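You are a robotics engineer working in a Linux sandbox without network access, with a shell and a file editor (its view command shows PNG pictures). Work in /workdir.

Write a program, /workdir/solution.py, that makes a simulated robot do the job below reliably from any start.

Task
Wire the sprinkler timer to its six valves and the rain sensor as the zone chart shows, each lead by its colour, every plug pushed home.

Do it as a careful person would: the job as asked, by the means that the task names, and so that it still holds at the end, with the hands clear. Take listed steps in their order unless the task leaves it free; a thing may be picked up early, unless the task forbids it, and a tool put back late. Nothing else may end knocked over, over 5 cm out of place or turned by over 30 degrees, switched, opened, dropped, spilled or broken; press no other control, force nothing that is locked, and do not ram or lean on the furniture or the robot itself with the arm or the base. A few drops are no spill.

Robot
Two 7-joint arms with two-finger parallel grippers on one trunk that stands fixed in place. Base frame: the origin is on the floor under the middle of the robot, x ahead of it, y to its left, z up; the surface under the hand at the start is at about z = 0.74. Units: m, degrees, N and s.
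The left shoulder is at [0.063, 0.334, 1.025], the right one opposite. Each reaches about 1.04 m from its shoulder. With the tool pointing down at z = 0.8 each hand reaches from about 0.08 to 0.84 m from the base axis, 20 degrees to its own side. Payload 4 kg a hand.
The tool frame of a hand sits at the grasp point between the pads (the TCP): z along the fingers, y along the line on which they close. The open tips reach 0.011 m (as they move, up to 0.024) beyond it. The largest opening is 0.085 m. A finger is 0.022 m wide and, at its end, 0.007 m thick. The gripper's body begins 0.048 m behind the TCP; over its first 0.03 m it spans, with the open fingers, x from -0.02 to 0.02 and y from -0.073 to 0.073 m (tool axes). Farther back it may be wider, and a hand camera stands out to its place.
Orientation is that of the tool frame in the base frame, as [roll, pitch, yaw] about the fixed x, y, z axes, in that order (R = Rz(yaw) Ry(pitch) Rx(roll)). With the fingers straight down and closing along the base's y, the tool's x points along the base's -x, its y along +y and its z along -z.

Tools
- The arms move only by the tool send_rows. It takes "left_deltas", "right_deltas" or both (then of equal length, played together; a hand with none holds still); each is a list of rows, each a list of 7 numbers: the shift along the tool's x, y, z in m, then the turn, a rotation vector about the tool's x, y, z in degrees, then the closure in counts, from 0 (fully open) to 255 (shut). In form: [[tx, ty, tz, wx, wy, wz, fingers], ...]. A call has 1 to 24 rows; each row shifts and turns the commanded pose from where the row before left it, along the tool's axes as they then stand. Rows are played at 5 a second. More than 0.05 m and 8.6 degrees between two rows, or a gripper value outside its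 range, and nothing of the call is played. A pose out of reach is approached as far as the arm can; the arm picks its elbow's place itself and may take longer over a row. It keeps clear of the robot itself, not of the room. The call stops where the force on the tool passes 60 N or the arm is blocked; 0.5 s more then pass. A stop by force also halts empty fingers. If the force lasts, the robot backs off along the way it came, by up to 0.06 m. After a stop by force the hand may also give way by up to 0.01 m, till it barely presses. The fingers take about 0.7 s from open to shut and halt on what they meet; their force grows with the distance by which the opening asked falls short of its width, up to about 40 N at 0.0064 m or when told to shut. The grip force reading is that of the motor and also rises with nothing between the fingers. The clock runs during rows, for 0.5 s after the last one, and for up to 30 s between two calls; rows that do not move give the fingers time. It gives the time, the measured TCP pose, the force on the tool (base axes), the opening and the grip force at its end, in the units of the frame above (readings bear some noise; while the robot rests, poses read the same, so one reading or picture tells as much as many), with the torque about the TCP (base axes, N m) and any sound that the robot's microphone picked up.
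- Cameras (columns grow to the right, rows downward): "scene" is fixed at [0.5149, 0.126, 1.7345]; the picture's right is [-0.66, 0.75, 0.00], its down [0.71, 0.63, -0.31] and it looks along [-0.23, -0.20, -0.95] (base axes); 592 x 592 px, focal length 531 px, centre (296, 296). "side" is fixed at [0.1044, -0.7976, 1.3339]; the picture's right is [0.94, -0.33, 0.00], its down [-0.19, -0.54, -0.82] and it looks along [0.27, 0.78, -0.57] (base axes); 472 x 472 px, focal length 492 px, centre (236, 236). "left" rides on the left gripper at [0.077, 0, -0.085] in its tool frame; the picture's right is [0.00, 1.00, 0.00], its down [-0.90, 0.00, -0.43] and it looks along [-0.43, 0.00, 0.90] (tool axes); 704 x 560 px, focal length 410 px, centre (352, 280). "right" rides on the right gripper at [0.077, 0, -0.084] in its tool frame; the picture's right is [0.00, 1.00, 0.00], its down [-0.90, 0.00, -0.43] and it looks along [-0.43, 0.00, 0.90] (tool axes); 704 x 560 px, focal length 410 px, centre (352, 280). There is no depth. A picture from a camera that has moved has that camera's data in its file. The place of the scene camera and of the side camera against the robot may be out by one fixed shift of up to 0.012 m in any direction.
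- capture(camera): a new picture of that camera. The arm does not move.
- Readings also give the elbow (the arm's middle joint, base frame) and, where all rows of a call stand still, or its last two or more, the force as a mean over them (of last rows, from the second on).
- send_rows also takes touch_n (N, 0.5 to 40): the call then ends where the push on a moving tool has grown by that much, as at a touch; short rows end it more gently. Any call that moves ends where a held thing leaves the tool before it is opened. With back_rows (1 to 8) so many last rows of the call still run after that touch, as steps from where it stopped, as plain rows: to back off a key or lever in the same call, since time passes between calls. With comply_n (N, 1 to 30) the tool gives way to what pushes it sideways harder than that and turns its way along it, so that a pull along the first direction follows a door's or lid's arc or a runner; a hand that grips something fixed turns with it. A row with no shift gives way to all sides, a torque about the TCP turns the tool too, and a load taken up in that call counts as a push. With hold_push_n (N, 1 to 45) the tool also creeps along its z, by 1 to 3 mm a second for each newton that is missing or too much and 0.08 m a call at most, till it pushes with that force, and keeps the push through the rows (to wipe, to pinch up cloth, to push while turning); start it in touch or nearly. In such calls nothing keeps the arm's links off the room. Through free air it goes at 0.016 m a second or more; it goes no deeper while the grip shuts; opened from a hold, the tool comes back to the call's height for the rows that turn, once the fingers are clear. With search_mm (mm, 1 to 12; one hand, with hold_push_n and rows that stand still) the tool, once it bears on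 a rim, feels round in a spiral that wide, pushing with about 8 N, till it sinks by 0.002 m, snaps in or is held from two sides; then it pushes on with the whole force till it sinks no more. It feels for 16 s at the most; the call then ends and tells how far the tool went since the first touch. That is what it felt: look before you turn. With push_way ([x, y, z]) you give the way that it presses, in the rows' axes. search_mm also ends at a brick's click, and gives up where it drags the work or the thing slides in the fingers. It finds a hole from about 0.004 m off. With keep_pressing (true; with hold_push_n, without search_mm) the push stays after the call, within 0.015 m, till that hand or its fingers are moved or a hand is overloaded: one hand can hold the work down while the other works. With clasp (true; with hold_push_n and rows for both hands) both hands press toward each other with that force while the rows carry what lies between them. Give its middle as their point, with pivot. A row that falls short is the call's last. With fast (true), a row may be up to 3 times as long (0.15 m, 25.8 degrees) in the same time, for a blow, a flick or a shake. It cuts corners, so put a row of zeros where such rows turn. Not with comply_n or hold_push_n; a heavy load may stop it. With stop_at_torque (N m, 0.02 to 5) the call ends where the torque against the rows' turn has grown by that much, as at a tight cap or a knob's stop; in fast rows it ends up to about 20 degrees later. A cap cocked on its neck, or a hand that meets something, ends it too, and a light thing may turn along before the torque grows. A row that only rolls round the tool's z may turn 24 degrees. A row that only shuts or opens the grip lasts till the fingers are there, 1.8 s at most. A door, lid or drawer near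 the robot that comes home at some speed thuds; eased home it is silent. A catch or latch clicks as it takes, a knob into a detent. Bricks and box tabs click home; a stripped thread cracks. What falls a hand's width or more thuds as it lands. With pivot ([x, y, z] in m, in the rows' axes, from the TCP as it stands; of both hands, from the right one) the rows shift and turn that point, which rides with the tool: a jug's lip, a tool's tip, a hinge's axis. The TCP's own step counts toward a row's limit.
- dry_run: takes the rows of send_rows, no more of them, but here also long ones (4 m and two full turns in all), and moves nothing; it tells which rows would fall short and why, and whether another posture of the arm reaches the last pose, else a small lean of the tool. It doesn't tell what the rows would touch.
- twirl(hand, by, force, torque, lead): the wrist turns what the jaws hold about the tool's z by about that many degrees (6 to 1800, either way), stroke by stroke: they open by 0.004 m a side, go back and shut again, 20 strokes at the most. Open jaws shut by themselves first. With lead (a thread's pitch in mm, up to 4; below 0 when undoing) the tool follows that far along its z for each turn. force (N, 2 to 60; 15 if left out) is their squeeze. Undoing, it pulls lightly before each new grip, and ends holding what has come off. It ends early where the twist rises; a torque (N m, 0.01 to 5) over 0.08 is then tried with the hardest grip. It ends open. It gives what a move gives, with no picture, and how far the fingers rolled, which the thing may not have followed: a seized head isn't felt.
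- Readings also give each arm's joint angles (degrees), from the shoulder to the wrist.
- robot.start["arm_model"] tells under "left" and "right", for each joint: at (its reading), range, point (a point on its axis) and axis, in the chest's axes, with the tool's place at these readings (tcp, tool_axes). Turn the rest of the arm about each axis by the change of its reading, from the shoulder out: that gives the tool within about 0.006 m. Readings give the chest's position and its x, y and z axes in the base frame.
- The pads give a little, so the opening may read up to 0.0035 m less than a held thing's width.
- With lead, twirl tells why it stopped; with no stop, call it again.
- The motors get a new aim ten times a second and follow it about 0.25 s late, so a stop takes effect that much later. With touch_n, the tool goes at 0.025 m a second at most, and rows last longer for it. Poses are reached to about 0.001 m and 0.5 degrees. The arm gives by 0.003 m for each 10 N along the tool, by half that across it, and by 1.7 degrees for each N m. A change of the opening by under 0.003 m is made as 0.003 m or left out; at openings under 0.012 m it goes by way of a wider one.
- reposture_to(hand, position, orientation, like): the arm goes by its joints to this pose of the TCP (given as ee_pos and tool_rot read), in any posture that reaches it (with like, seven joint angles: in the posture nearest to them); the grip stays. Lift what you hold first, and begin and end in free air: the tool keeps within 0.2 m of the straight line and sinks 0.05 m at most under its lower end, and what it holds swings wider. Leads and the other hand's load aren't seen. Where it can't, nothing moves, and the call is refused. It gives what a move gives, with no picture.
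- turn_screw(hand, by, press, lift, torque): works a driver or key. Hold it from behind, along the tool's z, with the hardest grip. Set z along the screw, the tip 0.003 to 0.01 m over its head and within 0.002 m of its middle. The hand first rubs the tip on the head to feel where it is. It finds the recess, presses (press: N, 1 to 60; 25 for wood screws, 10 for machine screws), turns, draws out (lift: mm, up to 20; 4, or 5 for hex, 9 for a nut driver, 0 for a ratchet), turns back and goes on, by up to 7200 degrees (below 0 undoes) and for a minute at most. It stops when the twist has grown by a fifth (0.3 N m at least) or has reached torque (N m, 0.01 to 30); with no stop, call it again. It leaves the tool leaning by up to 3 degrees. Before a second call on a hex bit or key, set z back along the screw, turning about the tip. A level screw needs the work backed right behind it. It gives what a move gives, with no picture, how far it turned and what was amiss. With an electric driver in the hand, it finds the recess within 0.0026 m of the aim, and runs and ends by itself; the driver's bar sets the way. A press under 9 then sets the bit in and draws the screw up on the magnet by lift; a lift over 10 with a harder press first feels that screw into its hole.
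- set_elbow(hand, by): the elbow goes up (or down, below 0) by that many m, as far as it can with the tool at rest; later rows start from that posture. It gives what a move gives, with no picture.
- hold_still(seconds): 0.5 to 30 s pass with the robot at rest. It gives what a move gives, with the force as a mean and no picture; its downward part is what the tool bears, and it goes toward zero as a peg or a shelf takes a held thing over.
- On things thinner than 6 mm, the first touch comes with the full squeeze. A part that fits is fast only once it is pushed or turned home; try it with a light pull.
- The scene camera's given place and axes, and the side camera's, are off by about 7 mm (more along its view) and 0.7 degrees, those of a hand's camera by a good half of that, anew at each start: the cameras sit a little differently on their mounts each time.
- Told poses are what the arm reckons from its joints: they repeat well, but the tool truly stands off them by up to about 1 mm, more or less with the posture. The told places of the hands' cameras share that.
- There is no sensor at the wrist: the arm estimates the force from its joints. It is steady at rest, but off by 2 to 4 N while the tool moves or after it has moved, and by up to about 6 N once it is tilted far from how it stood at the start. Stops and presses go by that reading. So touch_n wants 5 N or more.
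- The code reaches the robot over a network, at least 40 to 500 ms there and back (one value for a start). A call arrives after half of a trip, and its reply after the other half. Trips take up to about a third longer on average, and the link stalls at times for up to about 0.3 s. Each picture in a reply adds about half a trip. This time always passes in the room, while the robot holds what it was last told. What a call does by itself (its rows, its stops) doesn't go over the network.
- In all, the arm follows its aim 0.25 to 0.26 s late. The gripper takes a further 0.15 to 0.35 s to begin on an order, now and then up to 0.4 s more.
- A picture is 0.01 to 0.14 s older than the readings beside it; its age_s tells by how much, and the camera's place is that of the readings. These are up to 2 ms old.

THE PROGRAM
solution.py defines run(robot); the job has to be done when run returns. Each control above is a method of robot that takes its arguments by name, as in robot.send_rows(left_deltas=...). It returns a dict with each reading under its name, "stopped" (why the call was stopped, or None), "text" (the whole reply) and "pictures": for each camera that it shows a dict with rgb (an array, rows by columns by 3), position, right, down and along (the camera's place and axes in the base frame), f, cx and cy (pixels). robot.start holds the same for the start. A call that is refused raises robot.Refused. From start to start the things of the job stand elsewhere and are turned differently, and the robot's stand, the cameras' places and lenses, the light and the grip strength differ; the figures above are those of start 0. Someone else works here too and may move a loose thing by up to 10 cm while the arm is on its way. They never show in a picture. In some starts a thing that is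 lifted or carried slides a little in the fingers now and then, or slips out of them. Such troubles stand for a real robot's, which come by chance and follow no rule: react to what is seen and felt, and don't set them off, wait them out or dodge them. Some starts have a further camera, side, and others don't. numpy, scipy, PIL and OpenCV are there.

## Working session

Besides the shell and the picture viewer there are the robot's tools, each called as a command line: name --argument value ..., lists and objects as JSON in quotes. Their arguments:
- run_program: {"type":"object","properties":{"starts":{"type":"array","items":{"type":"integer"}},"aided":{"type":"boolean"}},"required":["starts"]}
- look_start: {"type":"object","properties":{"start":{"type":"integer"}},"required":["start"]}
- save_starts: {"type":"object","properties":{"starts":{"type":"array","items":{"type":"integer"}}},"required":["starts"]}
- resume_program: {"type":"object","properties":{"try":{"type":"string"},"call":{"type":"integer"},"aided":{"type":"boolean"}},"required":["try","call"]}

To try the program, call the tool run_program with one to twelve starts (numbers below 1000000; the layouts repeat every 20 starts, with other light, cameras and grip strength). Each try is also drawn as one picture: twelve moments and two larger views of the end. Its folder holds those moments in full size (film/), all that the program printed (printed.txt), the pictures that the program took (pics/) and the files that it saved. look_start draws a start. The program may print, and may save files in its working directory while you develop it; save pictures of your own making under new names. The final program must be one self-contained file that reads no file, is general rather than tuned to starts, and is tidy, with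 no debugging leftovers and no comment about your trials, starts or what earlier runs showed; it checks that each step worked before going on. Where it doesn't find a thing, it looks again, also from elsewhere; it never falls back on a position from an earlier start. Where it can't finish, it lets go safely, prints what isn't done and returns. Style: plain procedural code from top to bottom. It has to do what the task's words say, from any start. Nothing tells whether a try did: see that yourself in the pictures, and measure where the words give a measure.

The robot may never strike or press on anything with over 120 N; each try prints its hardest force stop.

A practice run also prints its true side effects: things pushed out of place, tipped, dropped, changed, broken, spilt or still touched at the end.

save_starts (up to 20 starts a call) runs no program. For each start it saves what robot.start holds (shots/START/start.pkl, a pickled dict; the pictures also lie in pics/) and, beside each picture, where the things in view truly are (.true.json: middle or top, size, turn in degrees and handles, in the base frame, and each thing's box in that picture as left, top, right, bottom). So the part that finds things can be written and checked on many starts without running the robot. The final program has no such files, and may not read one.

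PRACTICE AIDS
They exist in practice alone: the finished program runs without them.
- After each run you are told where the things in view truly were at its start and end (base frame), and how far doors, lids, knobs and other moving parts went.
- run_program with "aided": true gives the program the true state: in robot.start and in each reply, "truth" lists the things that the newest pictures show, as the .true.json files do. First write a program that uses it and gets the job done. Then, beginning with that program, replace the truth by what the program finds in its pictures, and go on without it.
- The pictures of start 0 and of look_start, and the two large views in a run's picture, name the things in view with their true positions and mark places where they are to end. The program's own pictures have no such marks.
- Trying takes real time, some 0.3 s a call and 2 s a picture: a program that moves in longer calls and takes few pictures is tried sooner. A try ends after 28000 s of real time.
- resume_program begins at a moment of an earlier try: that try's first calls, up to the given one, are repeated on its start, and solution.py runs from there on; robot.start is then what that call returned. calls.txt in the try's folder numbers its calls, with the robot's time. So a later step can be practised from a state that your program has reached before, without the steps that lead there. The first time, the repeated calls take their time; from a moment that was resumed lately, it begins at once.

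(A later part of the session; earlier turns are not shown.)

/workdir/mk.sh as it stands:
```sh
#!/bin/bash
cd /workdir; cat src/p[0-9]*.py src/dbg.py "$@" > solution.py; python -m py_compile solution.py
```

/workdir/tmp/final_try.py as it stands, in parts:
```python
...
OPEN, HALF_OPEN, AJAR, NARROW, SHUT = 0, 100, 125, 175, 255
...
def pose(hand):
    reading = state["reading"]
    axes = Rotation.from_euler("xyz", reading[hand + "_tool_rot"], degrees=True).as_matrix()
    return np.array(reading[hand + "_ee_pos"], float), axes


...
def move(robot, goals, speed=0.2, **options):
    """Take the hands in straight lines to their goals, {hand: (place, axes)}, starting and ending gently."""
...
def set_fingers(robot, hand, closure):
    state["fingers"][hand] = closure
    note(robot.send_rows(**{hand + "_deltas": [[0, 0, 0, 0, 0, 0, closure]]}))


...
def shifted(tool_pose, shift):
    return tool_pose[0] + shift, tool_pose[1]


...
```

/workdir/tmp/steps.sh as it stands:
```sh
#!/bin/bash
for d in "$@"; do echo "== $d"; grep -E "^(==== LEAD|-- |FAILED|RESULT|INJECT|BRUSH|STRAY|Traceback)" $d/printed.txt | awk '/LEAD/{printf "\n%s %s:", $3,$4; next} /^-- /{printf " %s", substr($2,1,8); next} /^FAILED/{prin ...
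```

run_program --starts '[0,1,2,4,6,7,8,10,11,12,14,16]' --aided true

```text
start 0: the program ran to its end; ended at 1017 s after 462 calls; force stops 0; side effects: none; picture: runs/030_start0/film.png
truly, at the start (base frame, m): orange lead middle [0.365, -0.431, 0.752]; orange plug middle [0.342, -0.331, 0.755], turned -159.0 degrees; orange plug middle [0.378, -0.33, 0.755], turned -51.0 degrees; yellow lead middle [0.319, 0.238, 0.752]; yellow plug middle [0.301, 0.138, 0.755], turned -106.0 degrees; yellow plug middle [0.337, 0.138, 0.755], turned -66.0 degrees; red lead middle [0.387, 0.239, 0.752]; red plug middle [0.369, 0.138, 0.755], turned -49.0 degrees; red plug middle [0.405, 0.138, 0.755], turned -82.0 degrees; white lead middle [0.454, 0.239, 0.752]; white plug middle [0.437, 0.138, 0.755], turned -72.0 degrees; white plug middle [0.473, 0.139, 0.755], turned -30.0 degrees; green lead middle [0.433, -0.427, 0.752]; green plug middle [0.41, -0.328, 0.755], turned -74.0 degrees; green plug middle [0.446, -0.326, 0.755], turned 5.0 degrees; blue lead middle [0.523, 0.239, 0.752]
truly, at the end (base frame, m): orange lead middle [0.365, -0.431, 0.752]; orange plug middle [0.342, -0.331, 0.755], turned 178.0 degrees; orange plug middle [0.378, -0.33, 0.755], turned 178.0 degrees; yellow lead middle [0.319, 0.238, 0.752]; yellow plug middle [0.301, 0.138, 0.755], turned 41.0 degrees; yellow plug middle [0.336, 0.138, 0.755], turned -103.0 degrees; red lead middle [0.441, 0.022, 0.849]; red plug middle [0.471, -0.056, 0.803], turned 31.0 degrees; red plug middle [0.362, 0.042, 0.83], turned 91.0 degrees; white lead middle [0.454, 0.239, 0.752]; white plug middle [0.437, 0.138, 0.755], turned 2.0 degrees; white plug middle [0.472, 0.139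, 0.755], turned -98.0 degrees; green lead middle [0.432, -0.427, 0.752]; green plug middle [0.41, -0.328, 0.755], turned 71.0 degrees; green plug middle [0.442, -0.326, 0.755], turned 55.0 degrees; blue lead middle [0.423, -0.099, 0.847]

start 1: the program ran to its end; ended at 916 s after 486 calls; force stops 0; side effects: none; picture: runs/030_start1/film.png
truly, at the start (base frame, m): orange lead middle [0.292, -0.439, 0.752]; orange plug middle [0.271, -0.339, 0.755], turned -160.0 degrees; orange plug middle [0.307, -0.338, 0.755], turned -53.0 degrees; yellow lead middle [0.285, 0.253, 0.752]; yellow plug middle [0.259, 0.154, 0.755], turned -111.0 degrees; yellow plug middle [0.295, 0.151, 0.755], turned -71.0 degrees; red lead middle [0.353, 0.248, 0.752]; red plug middle [0.327, 0.149, 0.755], turned -54.0 degrees; red plug middle [0.363, 0.146, 0.755], turned -87.0 degrees; white lead middle [0.421, 0.242, 0.752]; white plug middle [0.395, 0.143, 0.755], turned -77.0 degrees; white plug middle [0.43, 0.14, 0.755], turned -35.0 degrees; green lead middle [0.36, -0.437, 0.752]; green plug middle [0.339, -0.337, 0.755], turned -75.0 degrees; green plug middle [0.375, -0.337, 0.755], turned 4.0 degrees; blue lead middle [0.489, 0.236, 0.752]
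truly, at the end (base frame, m): orange lead middle [0.292, -0.439, 0.752]; orange plug middle [0.271, -0.339, 0.755], turned 166.0 degrees; orange plug middle [0.307, -0.338, 0.755], turned 163.0 degrees; yellow lead middle [0.285, 0.253, 0.752]; yellow plug middle [0.259, 0.154, 0.755], turned 21.0 degrees; yellow plug middle [0.293, 0.152, 0.755], turned -102.0 degrees; red lead middle [0.39, 0.01, 0.832]; red plug middle [0.428, -0.067, 0.802], turned 31.0 degrees; red plug middle [0.317, 0.028, 0.83], turned 92.0 degrees; white lead middle [0.421, 0.242, 0.752]; white plug middle [0.394, 0.143, 0.755], turned -17.0 degrees; white plug middle [0.429, 0.14, 0.755], turned -93.0 degrees; green lead middle [0.36, -0.437, 0.752]; green plug middle [0.339, -0.337, 0.755], turned 64.0 degrees; green plug middle [0.374, -0.336, 0.755], turned -56.0 degrees; blue lead middle [0.378, -0.122, 0.839]

start 2: the program ran to its end; ended at 884 s after 477 calls; force stops 0; side effects: none; picture: runs/030_start2/film.png
truly, at the start (base frame, m): orange lead middle [0.304, -0.488, 0.752]; orange plug middle [0.282, -0.389, 0.755], turned -159.0 degrees; orange plug middle [0.318, -0.387, 0.755], turned -52.0 degrees; yellow lead middle [0.263, 0.189, 0.752]; yellow plug middle [0.252, 0.088, 0.755], turned -102.0 degrees; yellow plug middle [0.288, 0.09, 0.755], turned -62.0 degrees; red lead middle [0.331, 0.194, 0.752]; red plug middle [0.32, 0.092, 0.755], turned -46.0 degrees; red plug middle [0.356, 0.095, 0.755], turned -79.0 degrees; white lead middle [0.399, 0.199, 0.752]; white plug middle [0.388, 0.097, 0.755], turned -68.0 degrees; white plug middle [0.423, 0.099, 0.755], turned -26.0 degrees; green lead middle [0.372, -0.485, 0.752]; green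 plug middle [0.35, -0.386, 0.755], turned -74.0 degrees; green plug middle [0.386, -0.384, 0.755], turned 4.0 degrees; blue lead middle [0.467, 0.203, 0.752]
truly, at the end (base frame, m): orange lead middle [0.304, -0.488, 0.752]; orange plug middle [0.282, -0.388, 0.755], turned 81.0 degrees; orange plug middle [0.318, -0.387, 0.755], turned 40.0 degrees; yellow lead middle [0.263, 0.189, 0.752]; yellow plug middle [0.252, 0.088, 0.755], turned 176.0 degrees; yellow plug middle [0.287, 0.09, 0.755], turned 177.0 degrees; red lead middle [0.391, -0.05, 0.837]; red plug middle [0.443, -0.107, 0.803], turned 119.0 degrees; red plug middle [0.343, -0.001, 0.831], turned 86.0 degrees; white lead middle [0.399, 0.199, 0.752]; white plug middle [0.388, 0.097, 0.755], turned -34.0 degrees; white plug middle [0.423, 0.099, 0.755], turned -73.0 degrees; green lead middle [0.372, -0.485, 0.752]; green plug middle [0.35, -0.386, 0.755], turned 59.0 degrees; green plug middle [0.384, -0.384, 0.755], turned -55.0 degrees; blue lead middle [0.413, -0.149, 0.834]

start 4: the program ran to its end; ended at 894 s after 463 calls; force stops 0; side effects: none; picture: runs/030_start4/film.png
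truly, at the start (base frame, m): orange lead middle [0.309, -0.339, 0.752]; orange plug middle [0.279, -0.241, 0.755], turned -155.0 degrees; orange plug middle [0.315, -0.237, 0.755], turned -48.0 degrees; yellow lead middle [0.28, 0.35, 0.752]; yellow plug middle [0.256, 0.251, 0.755], turned -109.0 degrees; yellow plug middle [0.292, 0.249, 0.755], turned -69.0 degrees; red lead middle [0.348, 0.347, 0.752]; red plug middle [0.324, 0.247, 0.755], turned -53.0 degrees; red plug middle [0.36, 0.245, 0.755], turned -86.0 degrees; white lead middle [0.416, 0.343, 0.752]; white plug middle [0.392, 0.243, 0.755], turned -75.0 degrees; white plug middle [0.428, 0.241, 0.755], turned -34.0 degrees; green lead middle [0.376, -0.331, 0.752]; green plug middle [0.347, -0.233, 0.755], turned -70.0 degrees; green plug middle [0.383, -0.229, 0.755], turned 9.0 degrees; blue lead middle [0.484, 0.338, 0.752]
truly, at the end (base frame, m): orange lead middle [0.309, -0.339, 0.752]; orange plug middle [0.279, -0.241, 0.755], turned 142.0 degrees; orange plug middle [0.315, -0.237, 0.755], turned 123.0 degrees; yellow lead middle [0.28, 0.35, 0.752]; yellow plug middle [0.256, 0.251, 0.755], turned 4.0 degrees; yellow plug middle [0.292, 0.249, 0.755], turned -106.0 degrees; red lead middle [0.405, 0.118, 0.828]; red plug middle [0.439, 0.041, 0.803], turned 32.0 degrees; red plug middle [0.332, 0.141, 0.83], turned 89.0 degrees; white lead middle [0.416, 0.343, 0.752]; white plug middle [0.392, 0.243, 0.755], turned 164.0 degrees; white plug middle [0.427, 0.241, 0.755], turned -104.0 degrees; green lead middle [0.376, -0.331, 0.752]; green plug middle [0.347, -0.233, 0.755], turned 74.0 degrees; green plug middle [0.377, -0.229, 0.755], turned -50.0 degrees; blue lead middle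 [0.385, -0.071, 0.865]

start 6: the program ran to its end; ended at 1051 s after 454 calls; force stops 0; side effects: none; picture: runs/030_start6/film.png
truly, at the start (base frame, m): orange lead middle [0.316, -0.391, 0.752]; orange plug middle [0.295, -0.291, 0.755], turned -160.0 degrees; orange plug middle [0.331, -0.29, 0.755], turned -53.0 degrees; yellow lead middle [0.268, 0.297, 0.752]; yellow plug middle [0.25, 0.197, 0.755], turned -106.0 degrees; yellow plug middle [0.286, 0.197, 0.755], turned -66.0 degrees; red lead middle [0.336, 0.298, 0.752]; red plug middle [0.318, 0.197, 0.755], turned -49.0 degrees; red plug middle [0.354, 0.197, 0.755], turned -82.0 degrees; white lead middle [0.404, 0.298, 0.752]; white plug middle [0.386, 0.197, 0.755], turned -72.0 degrees; white plug middle [0.422, 0.197, 0.755], turned -30.0 degrees; green lead middle [0.384, -0.388, 0.752]; green plug middle [0.363, -0.289, 0.755], turned -75.0 degrees; green plug middle [0.399, -0.288, 0.755], turned 4.0 degrees; blue lead middle [0.472, 0.298, 0.752]
truly, at the end (base frame, m): orange lead middle [0.316, -0.391, 0.752]; orange plug middle [0.295, -0.291, 0.755], turned 140.0 degrees; orange plug middle [0.331, -0.29, 0.755], turned 119.0 degrees; yellow lead middle [0.268, 0.297, 0.752]; yellow plug middle [0.25, 0.197, 0.755], turned 2.0 degrees; yellow plug middle [0.285, 0.197, 0.755], turned -96.0 degrees; red lead middle [0.389, 0.055, 0.832]; red plug middle [0.445, -0.001, 0.803], turned 118.0 degrees; red plug middle [0.338, 0.1, 0.83], turned 90.0 degrees; white lead middle [0.404, 0.298, 0.752]; white plug middle [0.386, 0.197, 0.755], turned 85.0 degrees; white plug middle [0.421, 0.197, 0.755], turned -96.0 degrees; green lead middle [0.383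, -0.388, 0.752]; green plug middle [0.363, -0.289, 0.755], turned 79.0 degrees; green plug middle [0.395, -0.288, 0.755], turned -56.0 degrees; blue lead middle [0.416, -0.045, 0.834]

start 7: the program ran to its end; ended at 941 s after 484 calls; force stops 0; side effects: none; picture: runs/030_start7/film.png
truly, at the start (base frame, m): orange lead middle [0.352, -0.378, 0.752]; orange plug middle [0.334, -0.277, 0.755], turned -162.0 degrees; orange plug middle [0.37, -0.277, 0.755], turned -54.0 degrees; yellow lead middle [0.318, 0.297, 0.752]; yellow plug middle [0.3, 0.197, 0.755], turned -106.0 degrees; yellow plug middle [0.336, 0.197, 0.755], turned -66.0 degrees; red lead middle [0.386, 0.298, 0.752]; red plug middle [0.368, 0.197, 0.755], turned -49.0 degrees; red plug middle [0.404, 0.197, 0.755], turned -82.0 degrees; white lead middle [0.454, 0.298, 0.752]; white plug middle [0.436, 0.197, 0.755], turned -72.0 degrees; white plug middle [0.472, 0.197, 0.755], turned -30.0 degrees; green lead middle [0.42, -0.377, 0.752]; green plug middle [0.402, -0.277, 0.755], turned -77.0 degrees; green plug middle [0.438, -0.277, 0.755], turned 2.0 degrees; blue lead middle [0.522, 0.298, 0.752]
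truly, at the end (base frame, m): orange lead middle [0.352, -0.378, 0.752]; orange plug middle [0.334, -0.277, 0.755], turned 81.0 degrees; orange plug middle [0.37, -0.277, 0.755], turned 54.0 degrees; yellow lead middle [0.318, 0.297, 0.752]; yellow plug middle [0.3, 0.197, 0.755], turned -174.0 degrees; yellow plug middle [0.336, 0.197, 0.755], turned -109.0 degrees; red lead middle [0.419, 0.013, 0.866]; red plug middle [0.482, 0.008, 0.803], turned 119.0 degrees; red plug middle [0.364, 0.094, 0.83], turned 96.0 degrees; white lead middle [0.453, 0.298, 0.752]; white plug middle [0.436, 0.197, 0.755], turned -2.0 degrees; white plug middle [0.466, 0.197, 0.755], turned -101.0 degrees; green lead middle [0.42, -0.377, 0.752]; green plug middle [0.402, -0.277, 0.755], turned 67.0 degrees; green plug middle [0.437, -0.277, 0.755], turned -57.0 degrees; blue lead middle [0.445, -0.035, 0.831]

start 8: the program ran to its end; ended at 899 s after 478 calls; force stops 0; side effects: none; picture: runs/030_start8/film.png
truly, at the start (base frame, m): orange lead middle [0.352, -0.328, 0.752]; orange plug middle [0.334, -0.227, 0.755], turned -162.0 degrees; orange plug middle [0.37, -0.227, 0.755], turned -54.0 degrees; yellow lead middle [0.321, 0.352, 0.752]; yellow plug middle [0.298, 0.253, 0.755], turned -109.0 degrees; yellow plug middle [0.334, 0.251, 0.755], turned -69.0 degrees; red lead middle [0.389, 0.349, 0.752]; red plug middle [0.366, 0.249, 0.755], turned -52.0 degrees; red plug middle [0.402, 0.247, 0.755], turned -85.0 degrees; white lead middle [0.456, 0.345, 0.752]; white plug middle [0.434, 0.246, 0.755], turned -75.0 degrees; white plug middle [0.47, 0.244, 0.755], turned -33.0 degrees; green lead middle [0.42, -0.327, 0.752]; green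 plug middle [0.402, -0.227, 0.755], turned -77.0 degrees; green plug middle [0.438, -0.227, 0.755], turned 2.0 degrees; blue lead middle [0.525, 0.342, 0.752]
truly, at the end (base frame, m): orange lead middle [0.352, -0.328, 0.752]; orange plug middle [0.334, -0.227, 0.755], turned 80.0 degrees; orange plug middle [0.37, -0.227, 0.755], turned 53.0 degrees; yellow lead middle [0.321, 0.352, 0.752]; yellow plug middle [0.298, 0.253, 0.755], turned 10.0 degrees; yellow plug middle [0.332, 0.251, 0.755], turned -106.0 degrees; red lead middle [0.458, 0.1, 0.84]; red plug middle [0.509, 0.037, 0.803], turned 119.0 degrees; red plug middle [0.396, 0.13, 0.83], turned 93.0 degrees; white lead middle [0.456, 0.345, 0.752]; white plug middle [0.434, 0.246, 0.755], turned -17.0 degrees; white plug middle [0.468, 0.244, 0.755], turned -120.0 degrees; green lead middle [0.42, -0.327, 0.752]; green plug middle [0.402, -0.227, 0.755], turned 66.0 degrees; green plug middle [0.437, -0.227, 0.755], turned -57.0 degrees; blue lead middle [0.477, -0.01, 0.838]

start 10: the program ran to its end; ended at 885 s after 466 calls; force stops 0; side effects: none; picture: runs/030_start10/film.png
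truly, at the start (base frame, m): orange lead middle [0.322, -0.404, 0.752]; orange plug middle [0.317, -0.302, 0.755], turned -169.0 degrees; orange plug middle [0.353, -0.306, 0.755], turned -62.0 degrees; yellow lead middle [0.301, 0.25, 0.752]; yellow plug middle [0.281, 0.15, 0.755], turned -106.0 degrees; yellow plug middle [0.317, 0.149, 0.755], turned -71.0 degrees; red lead middle [0.369, 0.249, 0.752]; red plug middle [0.349, 0.149, 0.755], turned -50.0 degrees; red plug middle [0.385, 0.149, 0.755], turned -83.0 degrees; white lead middle [0.437, 0.249, 0.752]; white plug middle [0.417, 0.148, 0.755], turned -73.0 degrees; white plug middle [0.453, 0.148, 0.755], turned -31.0 degrees; green lead middle [0.389, -0.413, 0.752]; green plug middle [0.385, -0.311, 0.755], turned -85.0 degrees; green plug middle [0.421, -0.316, 0.755], turned -6.0 degrees; blue lead middle [0.505, 0.247, 0.752]
truly, at the end (base frame, m): orange lead middle [0.322, -0.404, 0.752]; orange plug middle [0.317, -0.302, 0.755], turned 147.0 degrees; orange plug middle [0.353, -0.306, 0.755], turned 137.0 degrees; yellow lead middle [0.301, 0.25, 0.752]; yellow plug middle [0.281, 0.15, 0.755], turned 28.0 degrees; yellow plug middle [0.316, 0.149, 0.755], turned -114.0 degrees; red lead middle [0.456, 0.043, 0.832]; red plug middle [0.493, -0.036, 0.802], turned 31.0 degrees; red plug middle [0.384, 0.062, 0.831], turned 90.0 degrees; white lead middle [0.437, 0.248, 0.752]; white plug middle [0.417, 0.148, 0.755], turned -10.0 degrees; white plug middle [0.452, 0.148, 0.755], turned -100.0 degrees; green lead middle [0.389, -0.412, 0.752]; green plug middle [0.385, -0.311, 0.755], turned 54.0 degrees; green plug middle [0.418, -0.315, 0.755], turned -65.0 degrees; blue lead middle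 [0.436, -0.148, 0.849]

start 11: the program ran to its end; ended at 1015 s after 480 calls; force stops 0; side effects: none; picture: runs/030_start11/film.png
truly, at the start (base frame, m): orange lead middle [0.406, -0.365, 0.752]; orange plug middle [0.391, -0.264, 0.755], turned -163.0 degrees; orange plug middle [0.427, -0.265, 0.755], turned -56.0 degrees; yellow lead middle [0.361, 0.3, 0.752]; yellow plug middle [0.342, 0.2, 0.755], turned -107.0 degrees; yellow plug middle [0.378, 0.2, 0.755], turned -67.0 degrees; red lead middle [0.43, 0.3, 0.752]; red plug middle [0.41, 0.199, 0.755], turned -50.0 degrees; red plug middle [0.446, 0.199, 0.755], turned -83.0 degrees; white lead middle [0.497, 0.299, 0.752]; white plug middle [0.478, 0.198, 0.755], turned -73.0 degrees; white plug middle [0.514, 0.198, 0.755], turned -31.0 degrees; green lead middle [0.474, -0.367, 0.752]; green plug middle [0.459, -0.266, 0.755], turned -79.0 degrees; green plug middle [0.495, -0.267, 0.755], turned 0.0 degrees; blue lead middle [0.566, 0.297, 0.752]
truly, at the end (base frame, m): orange lead middle [0.406, -0.365, 0.752]; orange plug middle [0.391, -0.264, 0.755], turned 73.0 degrees; orange plug middle [0.427, -0.265, 0.755], turned 49.0 degrees; yellow lead middle [0.361, 0.3, 0.752]; yellow plug middle [0.342, 0.2, 0.755], turned 16.0 degrees; yellow plug middle [0.377, 0.2, 0.755], turned -128.0 degrees; red lead middle [0.475, 0.014, 0.865]; red plug middle [0.535, -0.002, 0.804], turned 119.0 degrees; red plug middle [0.433, 0.103, 0.83], turned 86.0 degrees; white lead middle [0.497, 0.299, 0.752]; white plug middle [0.478, 0.198, 0.755], turned -178.0 degrees; white plug middle [0.513, 0.198, 0.755], turned -105.0 degrees; green lead middle [0.474, -0.367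, 0.752]; green plug middle [0.459, -0.266, 0.755], turned 62.0 degrees; green plug middle [0.495, -0.267, 0.755], turned -59.0 degrees; blue lead middle [0.485, -0.038, 0.826]

start 12: the program ran to its end; ended at 958 s after 472 calls; force stops 0; side effects: none; picture: runs/030_start12/film.png
truly, at the start (base frame, m): orange lead middle [0.363, -0.329, 0.752]; orange plug middle [0.344, -0.228, 0.755], turned -161.0 degrees; orange plug middle [0.38, -0.228, 0.755], turned -54.0 degrees; yellow lead middle [0.312, 0.357, 0.752]; yellow plug middle [0.293, 0.257, 0.755], turned -107.0 degrees; yellow plug middle [0.329, 0.257, 0.755], turned -67.0 degrees; red lead middle [0.38, 0.357, 0.752]; red plug middle [0.361, 0.256, 0.755], turned -50.0 degrees; red plug middle [0.397, 0.256, 0.755], turned -83.0 degrees; white lead middle [0.448, 0.356, 0.752]; white plug middle [0.429, 0.256, 0.755], turned -73.0 degrees; white plug middle [0.465, 0.255, 0.755], turned -31.0 degrees; green lead middle [0.431, -0.327, 0.752]; green plug middle [0.412, -0.227, 0.755], turned -76.0 degrees; green plug middle [0.448, -0.227, 0.755], turned 3.0 degrees; blue lead middle [0.516, 0.355, 0.752]
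truly, at the end (base frame, m): orange lead middle [0.363, -0.329, 0.752]; orange plug middle [0.344, -0.228, 0.755], turned 75.0 degrees; orange plug middle [0.38, -0.228, 0.755], turned 51.0 degrees; yellow lead middle [0.312, 0.357, 0.752]; yellow plug middle [0.293, 0.257, 0.755], turned 154.0 degrees; yellow plug middle [0.328, 0.257, 0.755], turned -75.0 degrees; red lead middle [0.405, 0.133, 0.83]; red plug middle [0.447, 0.057, 0.802], turned 31.0 degrees; red plug middle [0.332, 0.148, 0.83], turned 94.0 degrees; white lead middle [0.448, 0.356, 0.752]; white plug middle [0.429, 0.256, 0.755], turned 7.0 degrees; white plug middle [0.464, 0.255, 0.755], turned -121.0 degrees; green lead middle [0.431, -0.327, 0.752]; green plug middle [0.412, -0.227, 0.755], turned 60.0 degrees; green plug middle [0.448, -0.227, 0.755], turned 30.0 degrees; blue lead middle [0.401, 0.008, 0.843]

start 14: the program ran to its end; ended at 874 s after 460 calls; force stops 0; side effects: none; picture: runs/030_start14/film.png
truly, at the start (base frame, m): orange lead middle [0.366, -0.391, 0.752]; orange plug middle [0.344, -0.291, 0.755], turned -159.0 degrees; orange plug middle [0.38, -0.29, 0.755], turned -52.0 degrees; yellow lead middle [0.318, 0.297, 0.752]; yellow plug middle [0.3, 0.197, 0.755], turned -106.0 degrees; yellow plug middle [0.336, 0.197, 0.755], turned -66.0 degrees; red lead middle [0.386, 0.298, 0.752]; red plug middle [0.368, 0.197, 0.755], turned -49.0 degrees; red plug middle [0.404, 0.197, 0.755], turned -82.0 degrees; white lead middle [0.454, 0.298, 0.752]; white plug middle [0.436, 0.197, 0.755], turned -72.0 degrees; white plug middle [0.472, 0.197, 0.755], turned -30.0 degrees; green lead middle [0.434, -0.388, 0.752]; green plug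 middle [0.412, -0.288, 0.755], turned -75.0 degrees; green plug middle [0.448, -0.287, 0.755], turned 4.0 degrees; blue lead middle [0.522, 0.298, 0.752]
truly, at the end (base frame, m): orange lead middle [0.366, -0.391, 0.752]; orange plug middle [0.344, -0.291, 0.755], turned 74.0 degrees; orange plug middle [0.38, -0.29, 0.755], turned 49.0 degrees; yellow lead middle [0.318, 0.297, 0.752]; yellow plug middle [0.3, 0.197, 0.755], turned 81.0 degrees; yellow plug middle [0.335, 0.197, 0.755], turned -103.0 degrees; red lead middle [0.449, 0.069, 0.841]; red plug middle [0.502, 0.007, 0.803], turned 119.0 degrees; red plug middle [0.385, 0.094, 0.83], turned 96.0 degrees; white lead middle [0.454, 0.298, 0.752]; white plug middle [0.436, 0.197, 0.755], turned 59.0 degrees; white plug middle [0.471, 0.197, 0.755], turned 63.0 degrees; green lead middle [0.434, -0.388, 0.752]; green plug middle [0.412, -0.288, 0.755], turned 63.0 degrees; green plug middle [0.447, -0.287, 0.755], turned -56.0 degrees; blue lead middle [0.471, -0.037, 0.841]

start 16: the program ran to its end; ended at 959 s after 474 calls; force stops 0; side effects: none; picture: runs/030_start16/film.png
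truly, at the start (base frame, m): orange lead middle [0.363, -0.272, 0.752]; orange plug middle [0.334, -0.174, 0.755], turned -155.0 degrees; orange plug middle [0.369, -0.17, 0.755], turned -48.0 degrees; yellow lead middle [0.318, 0.397, 0.752]; yellow plug middle [0.3, 0.297, 0.755], turned -106.0 degrees; yellow plug middle [0.336, 0.297, 0.755], turned -66.0 degrees; red lead middle [0.386, 0.398, 0.752]; red plug middle [0.368, 0.297, 0.755], turned -49.0 degrees; red plug middle [0.404, 0.297, 0.755], turned -82.0 degrees; white lead middle [0.454, 0.398, 0.752]; white plug middle [0.436, 0.297, 0.755], turned -72.0 degrees; white plug middle [0.472, 0.297, 0.755], turned -30.0 degrees; green lead middle [0.43, -0.264, 0.752]; green plug middle [0.401, -0.166, 0.755], turned -70.0 degrees; green plug middle [0.437, -0.162, 0.755], turned 8.0 degrees; blue lead middle [0.522, 0.398, 0.752]
truly, at the end (base frame, m): orange lead middle [0.363, -0.272, 0.752]; orange plug middle [0.334, -0.174, 0.755], turned 141.0 degrees; orange plug middle [0.369, -0.17, 0.755], turned 121.0 degrees; yellow lead middle [0.318, 0.397, 0.752]; yellow plug middle [0.3, 0.297, 0.755], turned 173.0 degrees; yellow plug middle [0.336, 0.297, 0.755], turned -115.0 degrees; red lead middle [0.495, 0.184, 0.853]; red plug middle [0.52, 0.106, 0.802], turned 31.0 degrees; red plug middle [0.417, 0.211, 0.831], turned 86.0 degrees; white lead middle [0.454, 0.398, 0.752]; white plug middle [0.436, 0.297, 0.755], turned -1.0 degrees; white plug middle [0.471, 0.297, 0.755], turned -116.0 degrees; green lead middle [0.43, -0.264, 0.752]; green plug middle [0.401, -0.166, 0.755], turned 77.0 degrees; green plug middle [0.435, -0.162, 0.755], turned -51.0 degrees; blue lead middle [0.467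, 0.061, 0.842]
```

```bash
cd /workdir; tmp/steps.sh runs/030_start* | grep -v '^$' | cut -c1-160; grep -cE "^SNAG" runs/030_start*/printed.txt; grep -E "^(FREED|CAUGHT)" runs/030_start*/printed.txt; grep -hE "touch|stopped|push" runs/030_start*/printed.txt | cut -c1-260 | head -20
```

```text
== runs/030_start0
purple 450/120: pick first_ha catch plug_por* second_h plug_val*  => ['port', 'valve']
blue 450/0: pick first_ha catch plug_por* second_h plug_val  => ['port', 'valve']
red -810/0: pick first_ha catch plug_por* second_h plug_val  => ['port', 'valve']
== runs/030_start1
purple 810/0: pick first_ha catch plug_por* second_h plug_val  => ['port', 'valve']
blue 450/120: pick first_ha catch plug_por* second_h plug_val*  => ['port', 'valve']
red -450/0: pick first_ha catch plug_por* second_h plug_val  => ['port', 'valve']
== runs/030_start10
purple 450/0: pick first_ha catch plug_por* second_h plug_val  => ['port', 'valve']
blue 810/0: pick first_ha catch plug_por* second_h plug_val  => ['port', 'valve']
red -450/-120: pick first_ha catch plug_por* second_h plug_val*  => ['port', 'valve']
== runs/030_start11
purple -810/0: pick first_ha catch plug_por* second_h plug_val  => ['port', 'valve']
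blue -450/-120: pick first_ha catch plug_por* second_h plug_val*  => ['port', 'valve']
red 810/0: pick first_ha catch plug_por* second_h plug_val  => ['port', 'valve']
== runs/030_start12
purple 810/0: pick first_ha catch plug_por* second_h plug_val  => ['port', 'valve']
blue 450/120: pick first_ha catch plug_por* second_h plug_val*  => ['port', 'valve']
red -450/0: pick first_ha catch plug_por* second_h plug_val  => ['port', 'valve']
== runs/030_start14
purple -450/0: pick first_ha catch plug_por* second_h plug_val  => ['port', 'valve']
blue -810/0: pick first_ha catch plug_por* second_h plug_val  => ['port', 'valve']
red 450/0: pick first_ha catch plug_por* second_h plug_val  => ['port', 'valve']
== runs/030_start16
purple 450/120: pick first_ha catch plug_por* second_h plug_val*  => ['port', 'valve']
blue 450/0: pick first_ha catch plug_por* second_h plug_val  => ['port', 'valve']
red -810/0: pick first_ha catch plug_por* second_h plug_val  => ['port', 'valve']
== runs/030_start2
purple -450/-120: pick first_ha catch plug_por* second_h plug_val*  => ['port', 'valve']
blue -450/0: pick first_ha catch plug_por* second_h plug_val  => ['port', 'valve']
red 450/120: pick first_ha catch plug_por* second_h plug_val*  => ['port', 'valve']
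== runs/030_start4
purple 450/0: pick first_ha catch plug_por* second_h plug_val  => ['port', 'valve']
blue 810/0: pick first_ha catch plug_por* second_h plug_val  => ['port', 'valve']
red -450/-120: pick first_ha catch plug_por* second_h plug_val*  => ['port', 'valve']
== runs/030_start6
purple -450/-120: pick first_ha catch plug_por* second_h plug_val*  => ['port', 'valve']
blue -450/0: pick first_ha catch plug_por* second_h plug_val  => ['port', 'valve']
red 450/120: pick first_ha catch plug_por* second_h plug_val*  => ['port', 'valve']
== runs/030_start7
purple -810/0: pick first_ha catch plug_por* second_h plug_val  => ['port', 'valve']
blue -450/-120: pick first_ha catch plug_por* second_h plug_val*  => ['port', 'valve']
red 810/0: pick first_ha catch plug_por* second_h plug_val  => ['port', 'valve']
== runs/030_start8
purple -450/0: pick first_ha catch plug_por* second_h plug_val  => ['port', 'valve']
blue -810/0: pick first_ha catch plug_por* second_h plug_val  => ['port', 'valve']
red 450/0: pick first_ha catch plug_por* second_h plug_val  => ['port', 'valve']
runs/030_start0/printed.txt:0
runs/030_start1/printed.txt:0
runs/030_start10/printed.txt:0
runs/030_start11/printed.txt:0
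runs/030_start12/printed.txt:0
runs/030_start14/printed.txt:0
runs/030_start16/printed.txt:0
runs/030_start2/printed.txt:0
runs/030_start4/printed.txt:0
runs/030_start6/printed.txt:0
runs/030_start7/printed.txt:0
runs/030_start8/printed.txt:0
```

```bash
cd /workdir && cat > src/t_sn.py <<'E'

import os
SN = {'n': 0, 'fake': 0, 'pinch': False, 'in': False, 'k': 0}
_withdraw, _lift, _run = withdraw, lift, run
def lift(robot, hand, goal, speed=0.05):
    if SN['in'] and SN['pinch']:
        SN['pinch'] = False; print('INJECT pinch')
        move(robot, {hand: shifted(pose(hand), 0.012 * Z)}, 0.05)
        set_fingers(robot, hand, SHUT)
    if SN['in'] and SN['fake'] and goal[0][2] > 0.999:
        SN['fake'] -= 1; print('INJECT snag'); return False
    return _lift(robot, hand, goal, speed)
def withdraw(robot, hand):
    SN['n'] += 1; n = SN['n']
    SN['pinch'] = n == 2
    SN['fake'] = {3: 2 + SN['k'], 4: 8 - SN['k'], 5 + SN['k'] % 2: 99}.get(n, 0)
    SN['in'] = True
    ok = _withdraw(robot, hand)
    SN['in'] = False
    print('WITHDRAW', n, ok)
    return ok
def run(robot):
    k = 0
    while True:
        try: os.mkdir(f'/workdir/tmp/cnt/{k}'); break
        except FileExistsError: k += 1
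    SN['k'] = k
    _run(robot)
E
rm -rf tmp/cnt; mkdir tmp/cnt; ./mk.sh src/t_sn.py
```

```text
(no output)
```

run_program --starts '[0,2,7,10,12,16]' --aided true

```text
start 0: the program ran to its end; ended at 1093 s after 527 calls; force stops 0; side effects: sz purple lead is still touched; picture: runs/031_start0/film.png
truly, at the start (base frame, m): orange lead middle [0.365, -0.431, 0.752]; orange plug middle [0.342, -0.331, 0.755], turned -159.0 degrees; orange plug middle [0.378, -0.33, 0.755], turned -51.0 degrees; yellow lead middle [0.319, 0.238, 0.752]; yellow plug middle [0.301, 0.138, 0.755], turned -106.0 degrees; yellow plug middle [0.337, 0.138, 0.755], turned -66.0 degrees; red lead middle [0.387, 0.239, 0.752]; red plug middle [0.369, 0.138, 0.755], turned -49.0 degrees; red plug middle [0.405, 0.138, 0.755], turned -82.0 degrees; white lead middle [0.454, 0.239, 0.752]; white plug middle [0.437, 0.138, 0.755], turned -72.0 degrees; white plug middle [0.473, 0.139, 0.755], turned -30.0 degrees; green lead middle [0.433, -0.427, 0.752]; green plug middle [0.41, -0.328, 0.755], turned -74.0 degrees; green plug middle [0.446, -0.326, 0.755], turned 5.0 degrees; blue lead middle [0.523, 0.239, 0.752]
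truly, at the end (base frame, m): orange lead middle [0.375, -0.061, 0.882]; orange plug middle [0.459, -0.018, 0.803], turned 105.0 degrees; orange plug middle [0.35, -0.134, 0.831], turned 94.0 degrees; yellow lead middle [0.319, 0.238, 0.752]; yellow plug middle [0.301, 0.138, 0.755], turned -106.0 degrees; yellow plug middle [0.337, 0.138, 0.755], turned -66.0 degrees; red lead middle [0.387, 0.239, 0.752]; red plug middle [0.369, 0.138, 0.755], turned -49.0 degrees; red plug middle [0.405, 0.138, 0.755], turned -82.0 degrees; white lead middle [0.454, 0.239, 0.752]; white plug middle [0.437, 0.138, 0.755], turned -72.0 degrees; white plug middle [0.473, 0.139, 0.755], turned -30.0 degrees; green lead middle [0.397, 0.055, 0.891]; green plug middle [0.46, 0.019, 0.803], turned 104.0 degrees; green plug middle [0.351, 0.001, 0.831], turned 90.0 degrees; blue lead middle [0.523, 0.239, 0.752]

start 2: the program ran to its end; ended at 872 s after 479 calls; force stops 0; side effects: none; picture: runs/031_start2/film.png
truly, at the start (base frame, m): orange lead middle [0.304, -0.488, 0.752]; orange plug middle [0.282, -0.389, 0.755], turned -159.0 degrees; orange plug middle [0.318, -0.387, 0.755], turned -52.0 degrees; yellow lead middle [0.263, 0.189, 0.752]; yellow plug middle [0.252, 0.088, 0.755], turned -102.0 degrees; yellow plug middle [0.288, 0.09, 0.755], turned -62.0 degrees; red lead middle [0.331, 0.194, 0.752]; red plug middle [0.32, 0.092, 0.755], turned -46.0 degrees; red plug middle [0.356, 0.095, 0.755], turned -79.0 degrees; white lead middle [0.399, 0.199, 0.752]; white plug middle [0.388, 0.097, 0.755], turned -68.0 degrees; white plug middle [0.423, 0.099, 0.755], turned -26.0 degrees; green lead middle [0.372, -0.485, 0.752]; green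 plug middle [0.35, -0.386, 0.755], turned -74.0 degrees; green plug middle [0.386, -0.384, 0.755], turned 4.0 degrees; blue lead middle [0.467, 0.203, 0.752]
truly, at the end (base frame, m): orange lead middle [0.377, -0.064, 0.827]; orange plug middle [0.403, 0.002, 0.768], turned -145.0 degrees; orange plug middle [0.444, -0.07, 0.804], turned 111.0 degrees; yellow lead middle [0.263, 0.189, 0.752]; yellow plug middle [0.252, 0.088, 0.755], turned -102.0 degrees; yellow plug middle [0.288, 0.09, 0.755], turned -62.0 degrees; red lead middle [0.331, 0.194, 0.752]; red plug middle [0.32, 0.092, 0.755], turned -46.0 degrees; red plug middle [0.356, 0.095, 0.755], turned -79.0 degrees; white lead middle [0.399, 0.199, 0.752]; white plug middle [0.388, 0.097, 0.755], turned -68.0 degrees; white plug middle [0.423, 0.099, 0.755], turned -26.0 degrees; green lead middle [0.387, 0.012, 0.842]; green plug middle [0.447, -0.032, 0.803], turned 101.0 degrees; green plug middle [0.337, -0.044, 0.831], turned 85.0 degrees; blue lead middle [0.467, 0.203, 0.752]

start 7: the program ran to its end; ended at 880 s after 479 calls; force stops 0; side effects: none; picture: runs/031_start7/film.png
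truly, at the start (base frame, m): orange lead middle [0.352, -0.378, 0.752]; orange plug middle [0.334, -0.277, 0.755], turned -162.0 degrees; orange plug middle [0.37, -0.277, 0.755], turned -54.0 degrees; yellow lead middle [0.318, 0.297, 0.752]; yellow plug middle [0.3, 0.197, 0.755], turned -106.0 degrees; yellow plug middle [0.336, 0.197, 0.755], turned -66.0 degrees; red lead middle [0.386, 0.298, 0.752]; red plug middle [0.368, 0.197, 0.755], turned -49.0 degrees; red plug middle [0.404, 0.197, 0.755], turned -82.0 degrees; white lead middle [0.454, 0.298, 0.752]; white plug middle [0.436, 0.197, 0.755], turned -72.0 degrees; white plug middle [0.472, 0.197, 0.755], turned -30.0 degrees; green lead middle [0.42, -0.377, 0.752]; green plug middle [0.402, -0.277, 0.755], turned -77.0 degrees; green plug middle [0.438, -0.277, 0.755], turned 2.0 degrees; blue lead middle [0.522, 0.298, 0.752]
truly, at the end (base frame, m): orange lead middle [0.356, 0.032, 0.818]; orange plug middle [0.477, 0.044, 0.803], turned 108.0 degrees; orange plug middle [0.305, -0.054, 0.746], turned 43.0 degrees; yellow lead middle [0.318, 0.297, 0.752]; yellow plug middle [0.3, 0.197, 0.755], turned -106.0 degrees; yellow plug middle [0.336, 0.197, 0.755], turned -66.0 degrees; red lead middle [0.386, 0.298, 0.752]; red plug middle [0.368, 0.197, 0.755], turned -49.0 degrees; red plug middle [0.404, 0.197, 0.755], turned -82.0 degrees; white lead middle [0.454, 0.298, 0.752]; white plug middle [0.436, 0.197, 0.755], turned -72.0 degrees; white plug middle [0.472, 0.197, 0.755], turned -30.0 degrees; green lead middle [0.395, 0.115, 0.834]; green plug middle [0.474, 0.083, 0.808], turned 97.0 degrees; green plug middle [0.368, 0.05, 0.831], turned 95.0 degrees; blue lead middle [0.522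, 0.298, 0.752]

start 10: the program ran to its end; ended at 941 s after 513 calls; force stops 0; side effects: none; picture: runs/031_start10/film.png
truly, at the start (base frame, m): orange lead middle [0.322, -0.404, 0.752]; orange plug middle [0.317, -0.302, 0.755], turned -169.0 degrees; orange plug middle [0.353, -0.306, 0.755], turned -62.0 degrees; yellow lead middle [0.301, 0.25, 0.752]; yellow plug middle [0.281, 0.15, 0.755], turned -106.0 degrees; yellow plug middle [0.317, 0.149, 0.755], turned -71.0 degrees; red lead middle [0.369, 0.249, 0.752]; red plug middle [0.349, 0.149, 0.755], turned -50.0 degrees; red plug middle [0.385, 0.149, 0.755], turned -83.0 degrees; white lead middle [0.437, 0.249, 0.752]; white plug middle [0.417, 0.148, 0.755], turned -73.0 degrees; white plug middle [0.453, 0.148, 0.755], turned -31.0 degrees; green lead middle [0.389, -0.413, 0.752]; green plug middle [0.385, -0.311, 0.755], turned -85.0 degrees; green plug middle [0.421, -0.316, 0.755], turned -6.0 degrees; blue lead middle [0.505, 0.247, 0.752]
truly, at the end (base frame, m): orange lead middle [0.405, -0.039, 0.856]; orange plug middle [0.492, 0.0, 0.802], turned 105.0 degrees; orange plug middle [0.385, -0.119, 0.831], turned 91.0 degrees; yellow lead middle [0.301, 0.25, 0.752]; yellow plug middle [0.281, 0.15, 0.755], turned -90.0 degrees; yellow plug middle [0.317, 0.149, 0.755], turned -90.0 degrees; red lead middle [0.369, 0.249, 0.752]; red plug middle [0.349, 0.149, 0.755], turned -90.0 degrees; red plug middle [0.385, 0.149, 0.755], turned -90.0 degrees; white lead middle [0.437, 0.249, 0.752]; white plug middle [0.417, 0.148, 0.755], turned -90.0 degrees; white plug middle [0.453, 0.148, 0.755], turned -90.0 degrees; green lead middle [0.422, 0.072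, 0.846]; green plug middle [0.492, 0.036, 0.803], turned 104.0 degrees; green plug middle [0.384, 0.017, 0.831], turned 94.0 degrees; blue lead middle [0.505, 0.247, 0.752]

start 12: the program ran to its end; ended at 1002 s after 508 calls; force stops 0; side effects: none; picture: runs/031_start12/film.png
truly, at the start (base frame, m): orange lead middle [0.363, -0.329, 0.752]; orange plug middle [0.344, -0.228, 0.755], turned -161.0 degrees; orange plug middle [0.38, -0.228, 0.755], turned -54.0 degrees; yellow lead middle [0.312, 0.357, 0.752]; yellow plug middle [0.293, 0.257, 0.755], turned -107.0 degrees; yellow plug middle [0.329, 0.257, 0.755], turned -67.0 degrees; red lead middle [0.38, 0.357, 0.752]; red plug middle [0.361, 0.256, 0.755], turned -50.0 degrees; red plug middle [0.397, 0.256, 0.755], turned -83.0 degrees; white lead middle [0.448, 0.356, 0.752]; white plug middle [0.429, 0.256, 0.755], turned -73.0 degrees; white plug middle [0.465, 0.255, 0.755], turned -31.0 degrees; green lead middle [0.431, -0.327, 0.752]; green plug middle [0.412, -0.227, 0.755], turned -76.0 degrees; green plug middle [0.448, -0.227, 0.755], turned 3.0 degrees; blue lead middle [0.516, 0.355, 0.752]
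truly, at the end (base frame, m): orange lead middle [0.371, 0.054, 0.861]; orange plug middle [0.445, 0.093, 0.802], turned 105.0 degrees; orange plug middle [0.347, -0.033, 0.832], turned 95.0 degrees; yellow lead middle [0.312, 0.357, 0.752]; yellow plug middle [0.293, 0.257, 0.755], turned -90.0 degrees; yellow plug middle [0.329, 0.257, 0.755], turned -90.0 degrees; red lead middle [0.38, 0.357, 0.752]; red plug middle [0.361, 0.256, 0.755], turned -90.0 degrees; red plug middle [0.397, 0.256, 0.755], turned -90.0 degrees; white lead middle [0.448, 0.356, 0.752]; white plug middle [0.429, 0.256, 0.755], turned -8.0 degrees; white plug middle [0.465, 0.255, 0.755], turned -2.0 degrees; green lead middle [0.365, 0.16, 0.856]; green plug middle [0.442, 0.129, 0.804], turned 105.0 degrees; green plug middle [0.335, 0.102, 0.832], turned 94.0 degrees; blue lead middle [0.516, 0.355, 0.752]

start 16: the program ran to its end; ended at 946 s after 507 calls; force stops 0; side effects: none; picture: runs/031_start16/film.png
truly, at the start (base frame, m): orange lead middle [0.363, -0.272, 0.752]; orange plug middle [0.334, -0.174, 0.755], turned -155.0 degrees; orange plug middle [0.369, -0.17, 0.755], turned -48.0 degrees; yellow lead middle [0.318, 0.397, 0.752]; yellow plug middle [0.3, 0.297, 0.755], turned -106.0 degrees; yellow plug middle [0.336, 0.297, 0.755], turned -66.0 degrees; red lead middle [0.386, 0.398, 0.752]; red plug middle [0.368, 0.297, 0.755], turned -49.0 degrees; red plug middle [0.404, 0.297, 0.755], turned -82.0 degrees; white lead middle [0.454, 0.398, 0.752]; white plug middle [0.436, 0.297, 0.755], turned -72.0 degrees; white plug middle [0.472, 0.297, 0.755], turned -30.0 degrees; green lead middle [0.43, -0.264, 0.752]; green plug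 middle [0.401, -0.166, 0.755], turned -70.0 degrees; green plug middle [0.437, -0.162, 0.755], turned 8.0 degrees; blue lead middle [0.522, 0.398, 0.752]
truly, at the end (base frame, m): orange lead middle [0.399, 0.139, 0.812]; orange plug middle [0.52, 0.143, 0.803], turned 107.0 degrees; orange plug middle [0.351, 0.053, 0.758], turned 47.0 degrees; yellow lead middle [0.318, 0.397, 0.752]; yellow plug middle [0.3, 0.297, 0.755], turned -106.0 degrees; yellow plug middle [0.336, 0.297, 0.755], turned -66.0 degrees; red lead middle [0.386, 0.398, 0.752]; red plug middle [0.368, 0.297, 0.755], turned -49.0 degrees; red plug middle [0.404, 0.297, 0.755], turned -82.0 degrees; white lead middle [0.454, 0.398, 0.752]; white plug middle [0.436, 0.297, 0.755], turned -72.0 degrees; white plug middle [0.472, 0.297, 0.755], turned -30.0 degrees; green lead middle [0.441, 0.209, 0.823]; green plug middle [0.521, 0.181, 0.803], turned 106.0 degrees; green plug middle [0.413, 0.167, 0.832], turned 85.0 degrees; blue lead middle [0.522, 0.398, 0.752]
```

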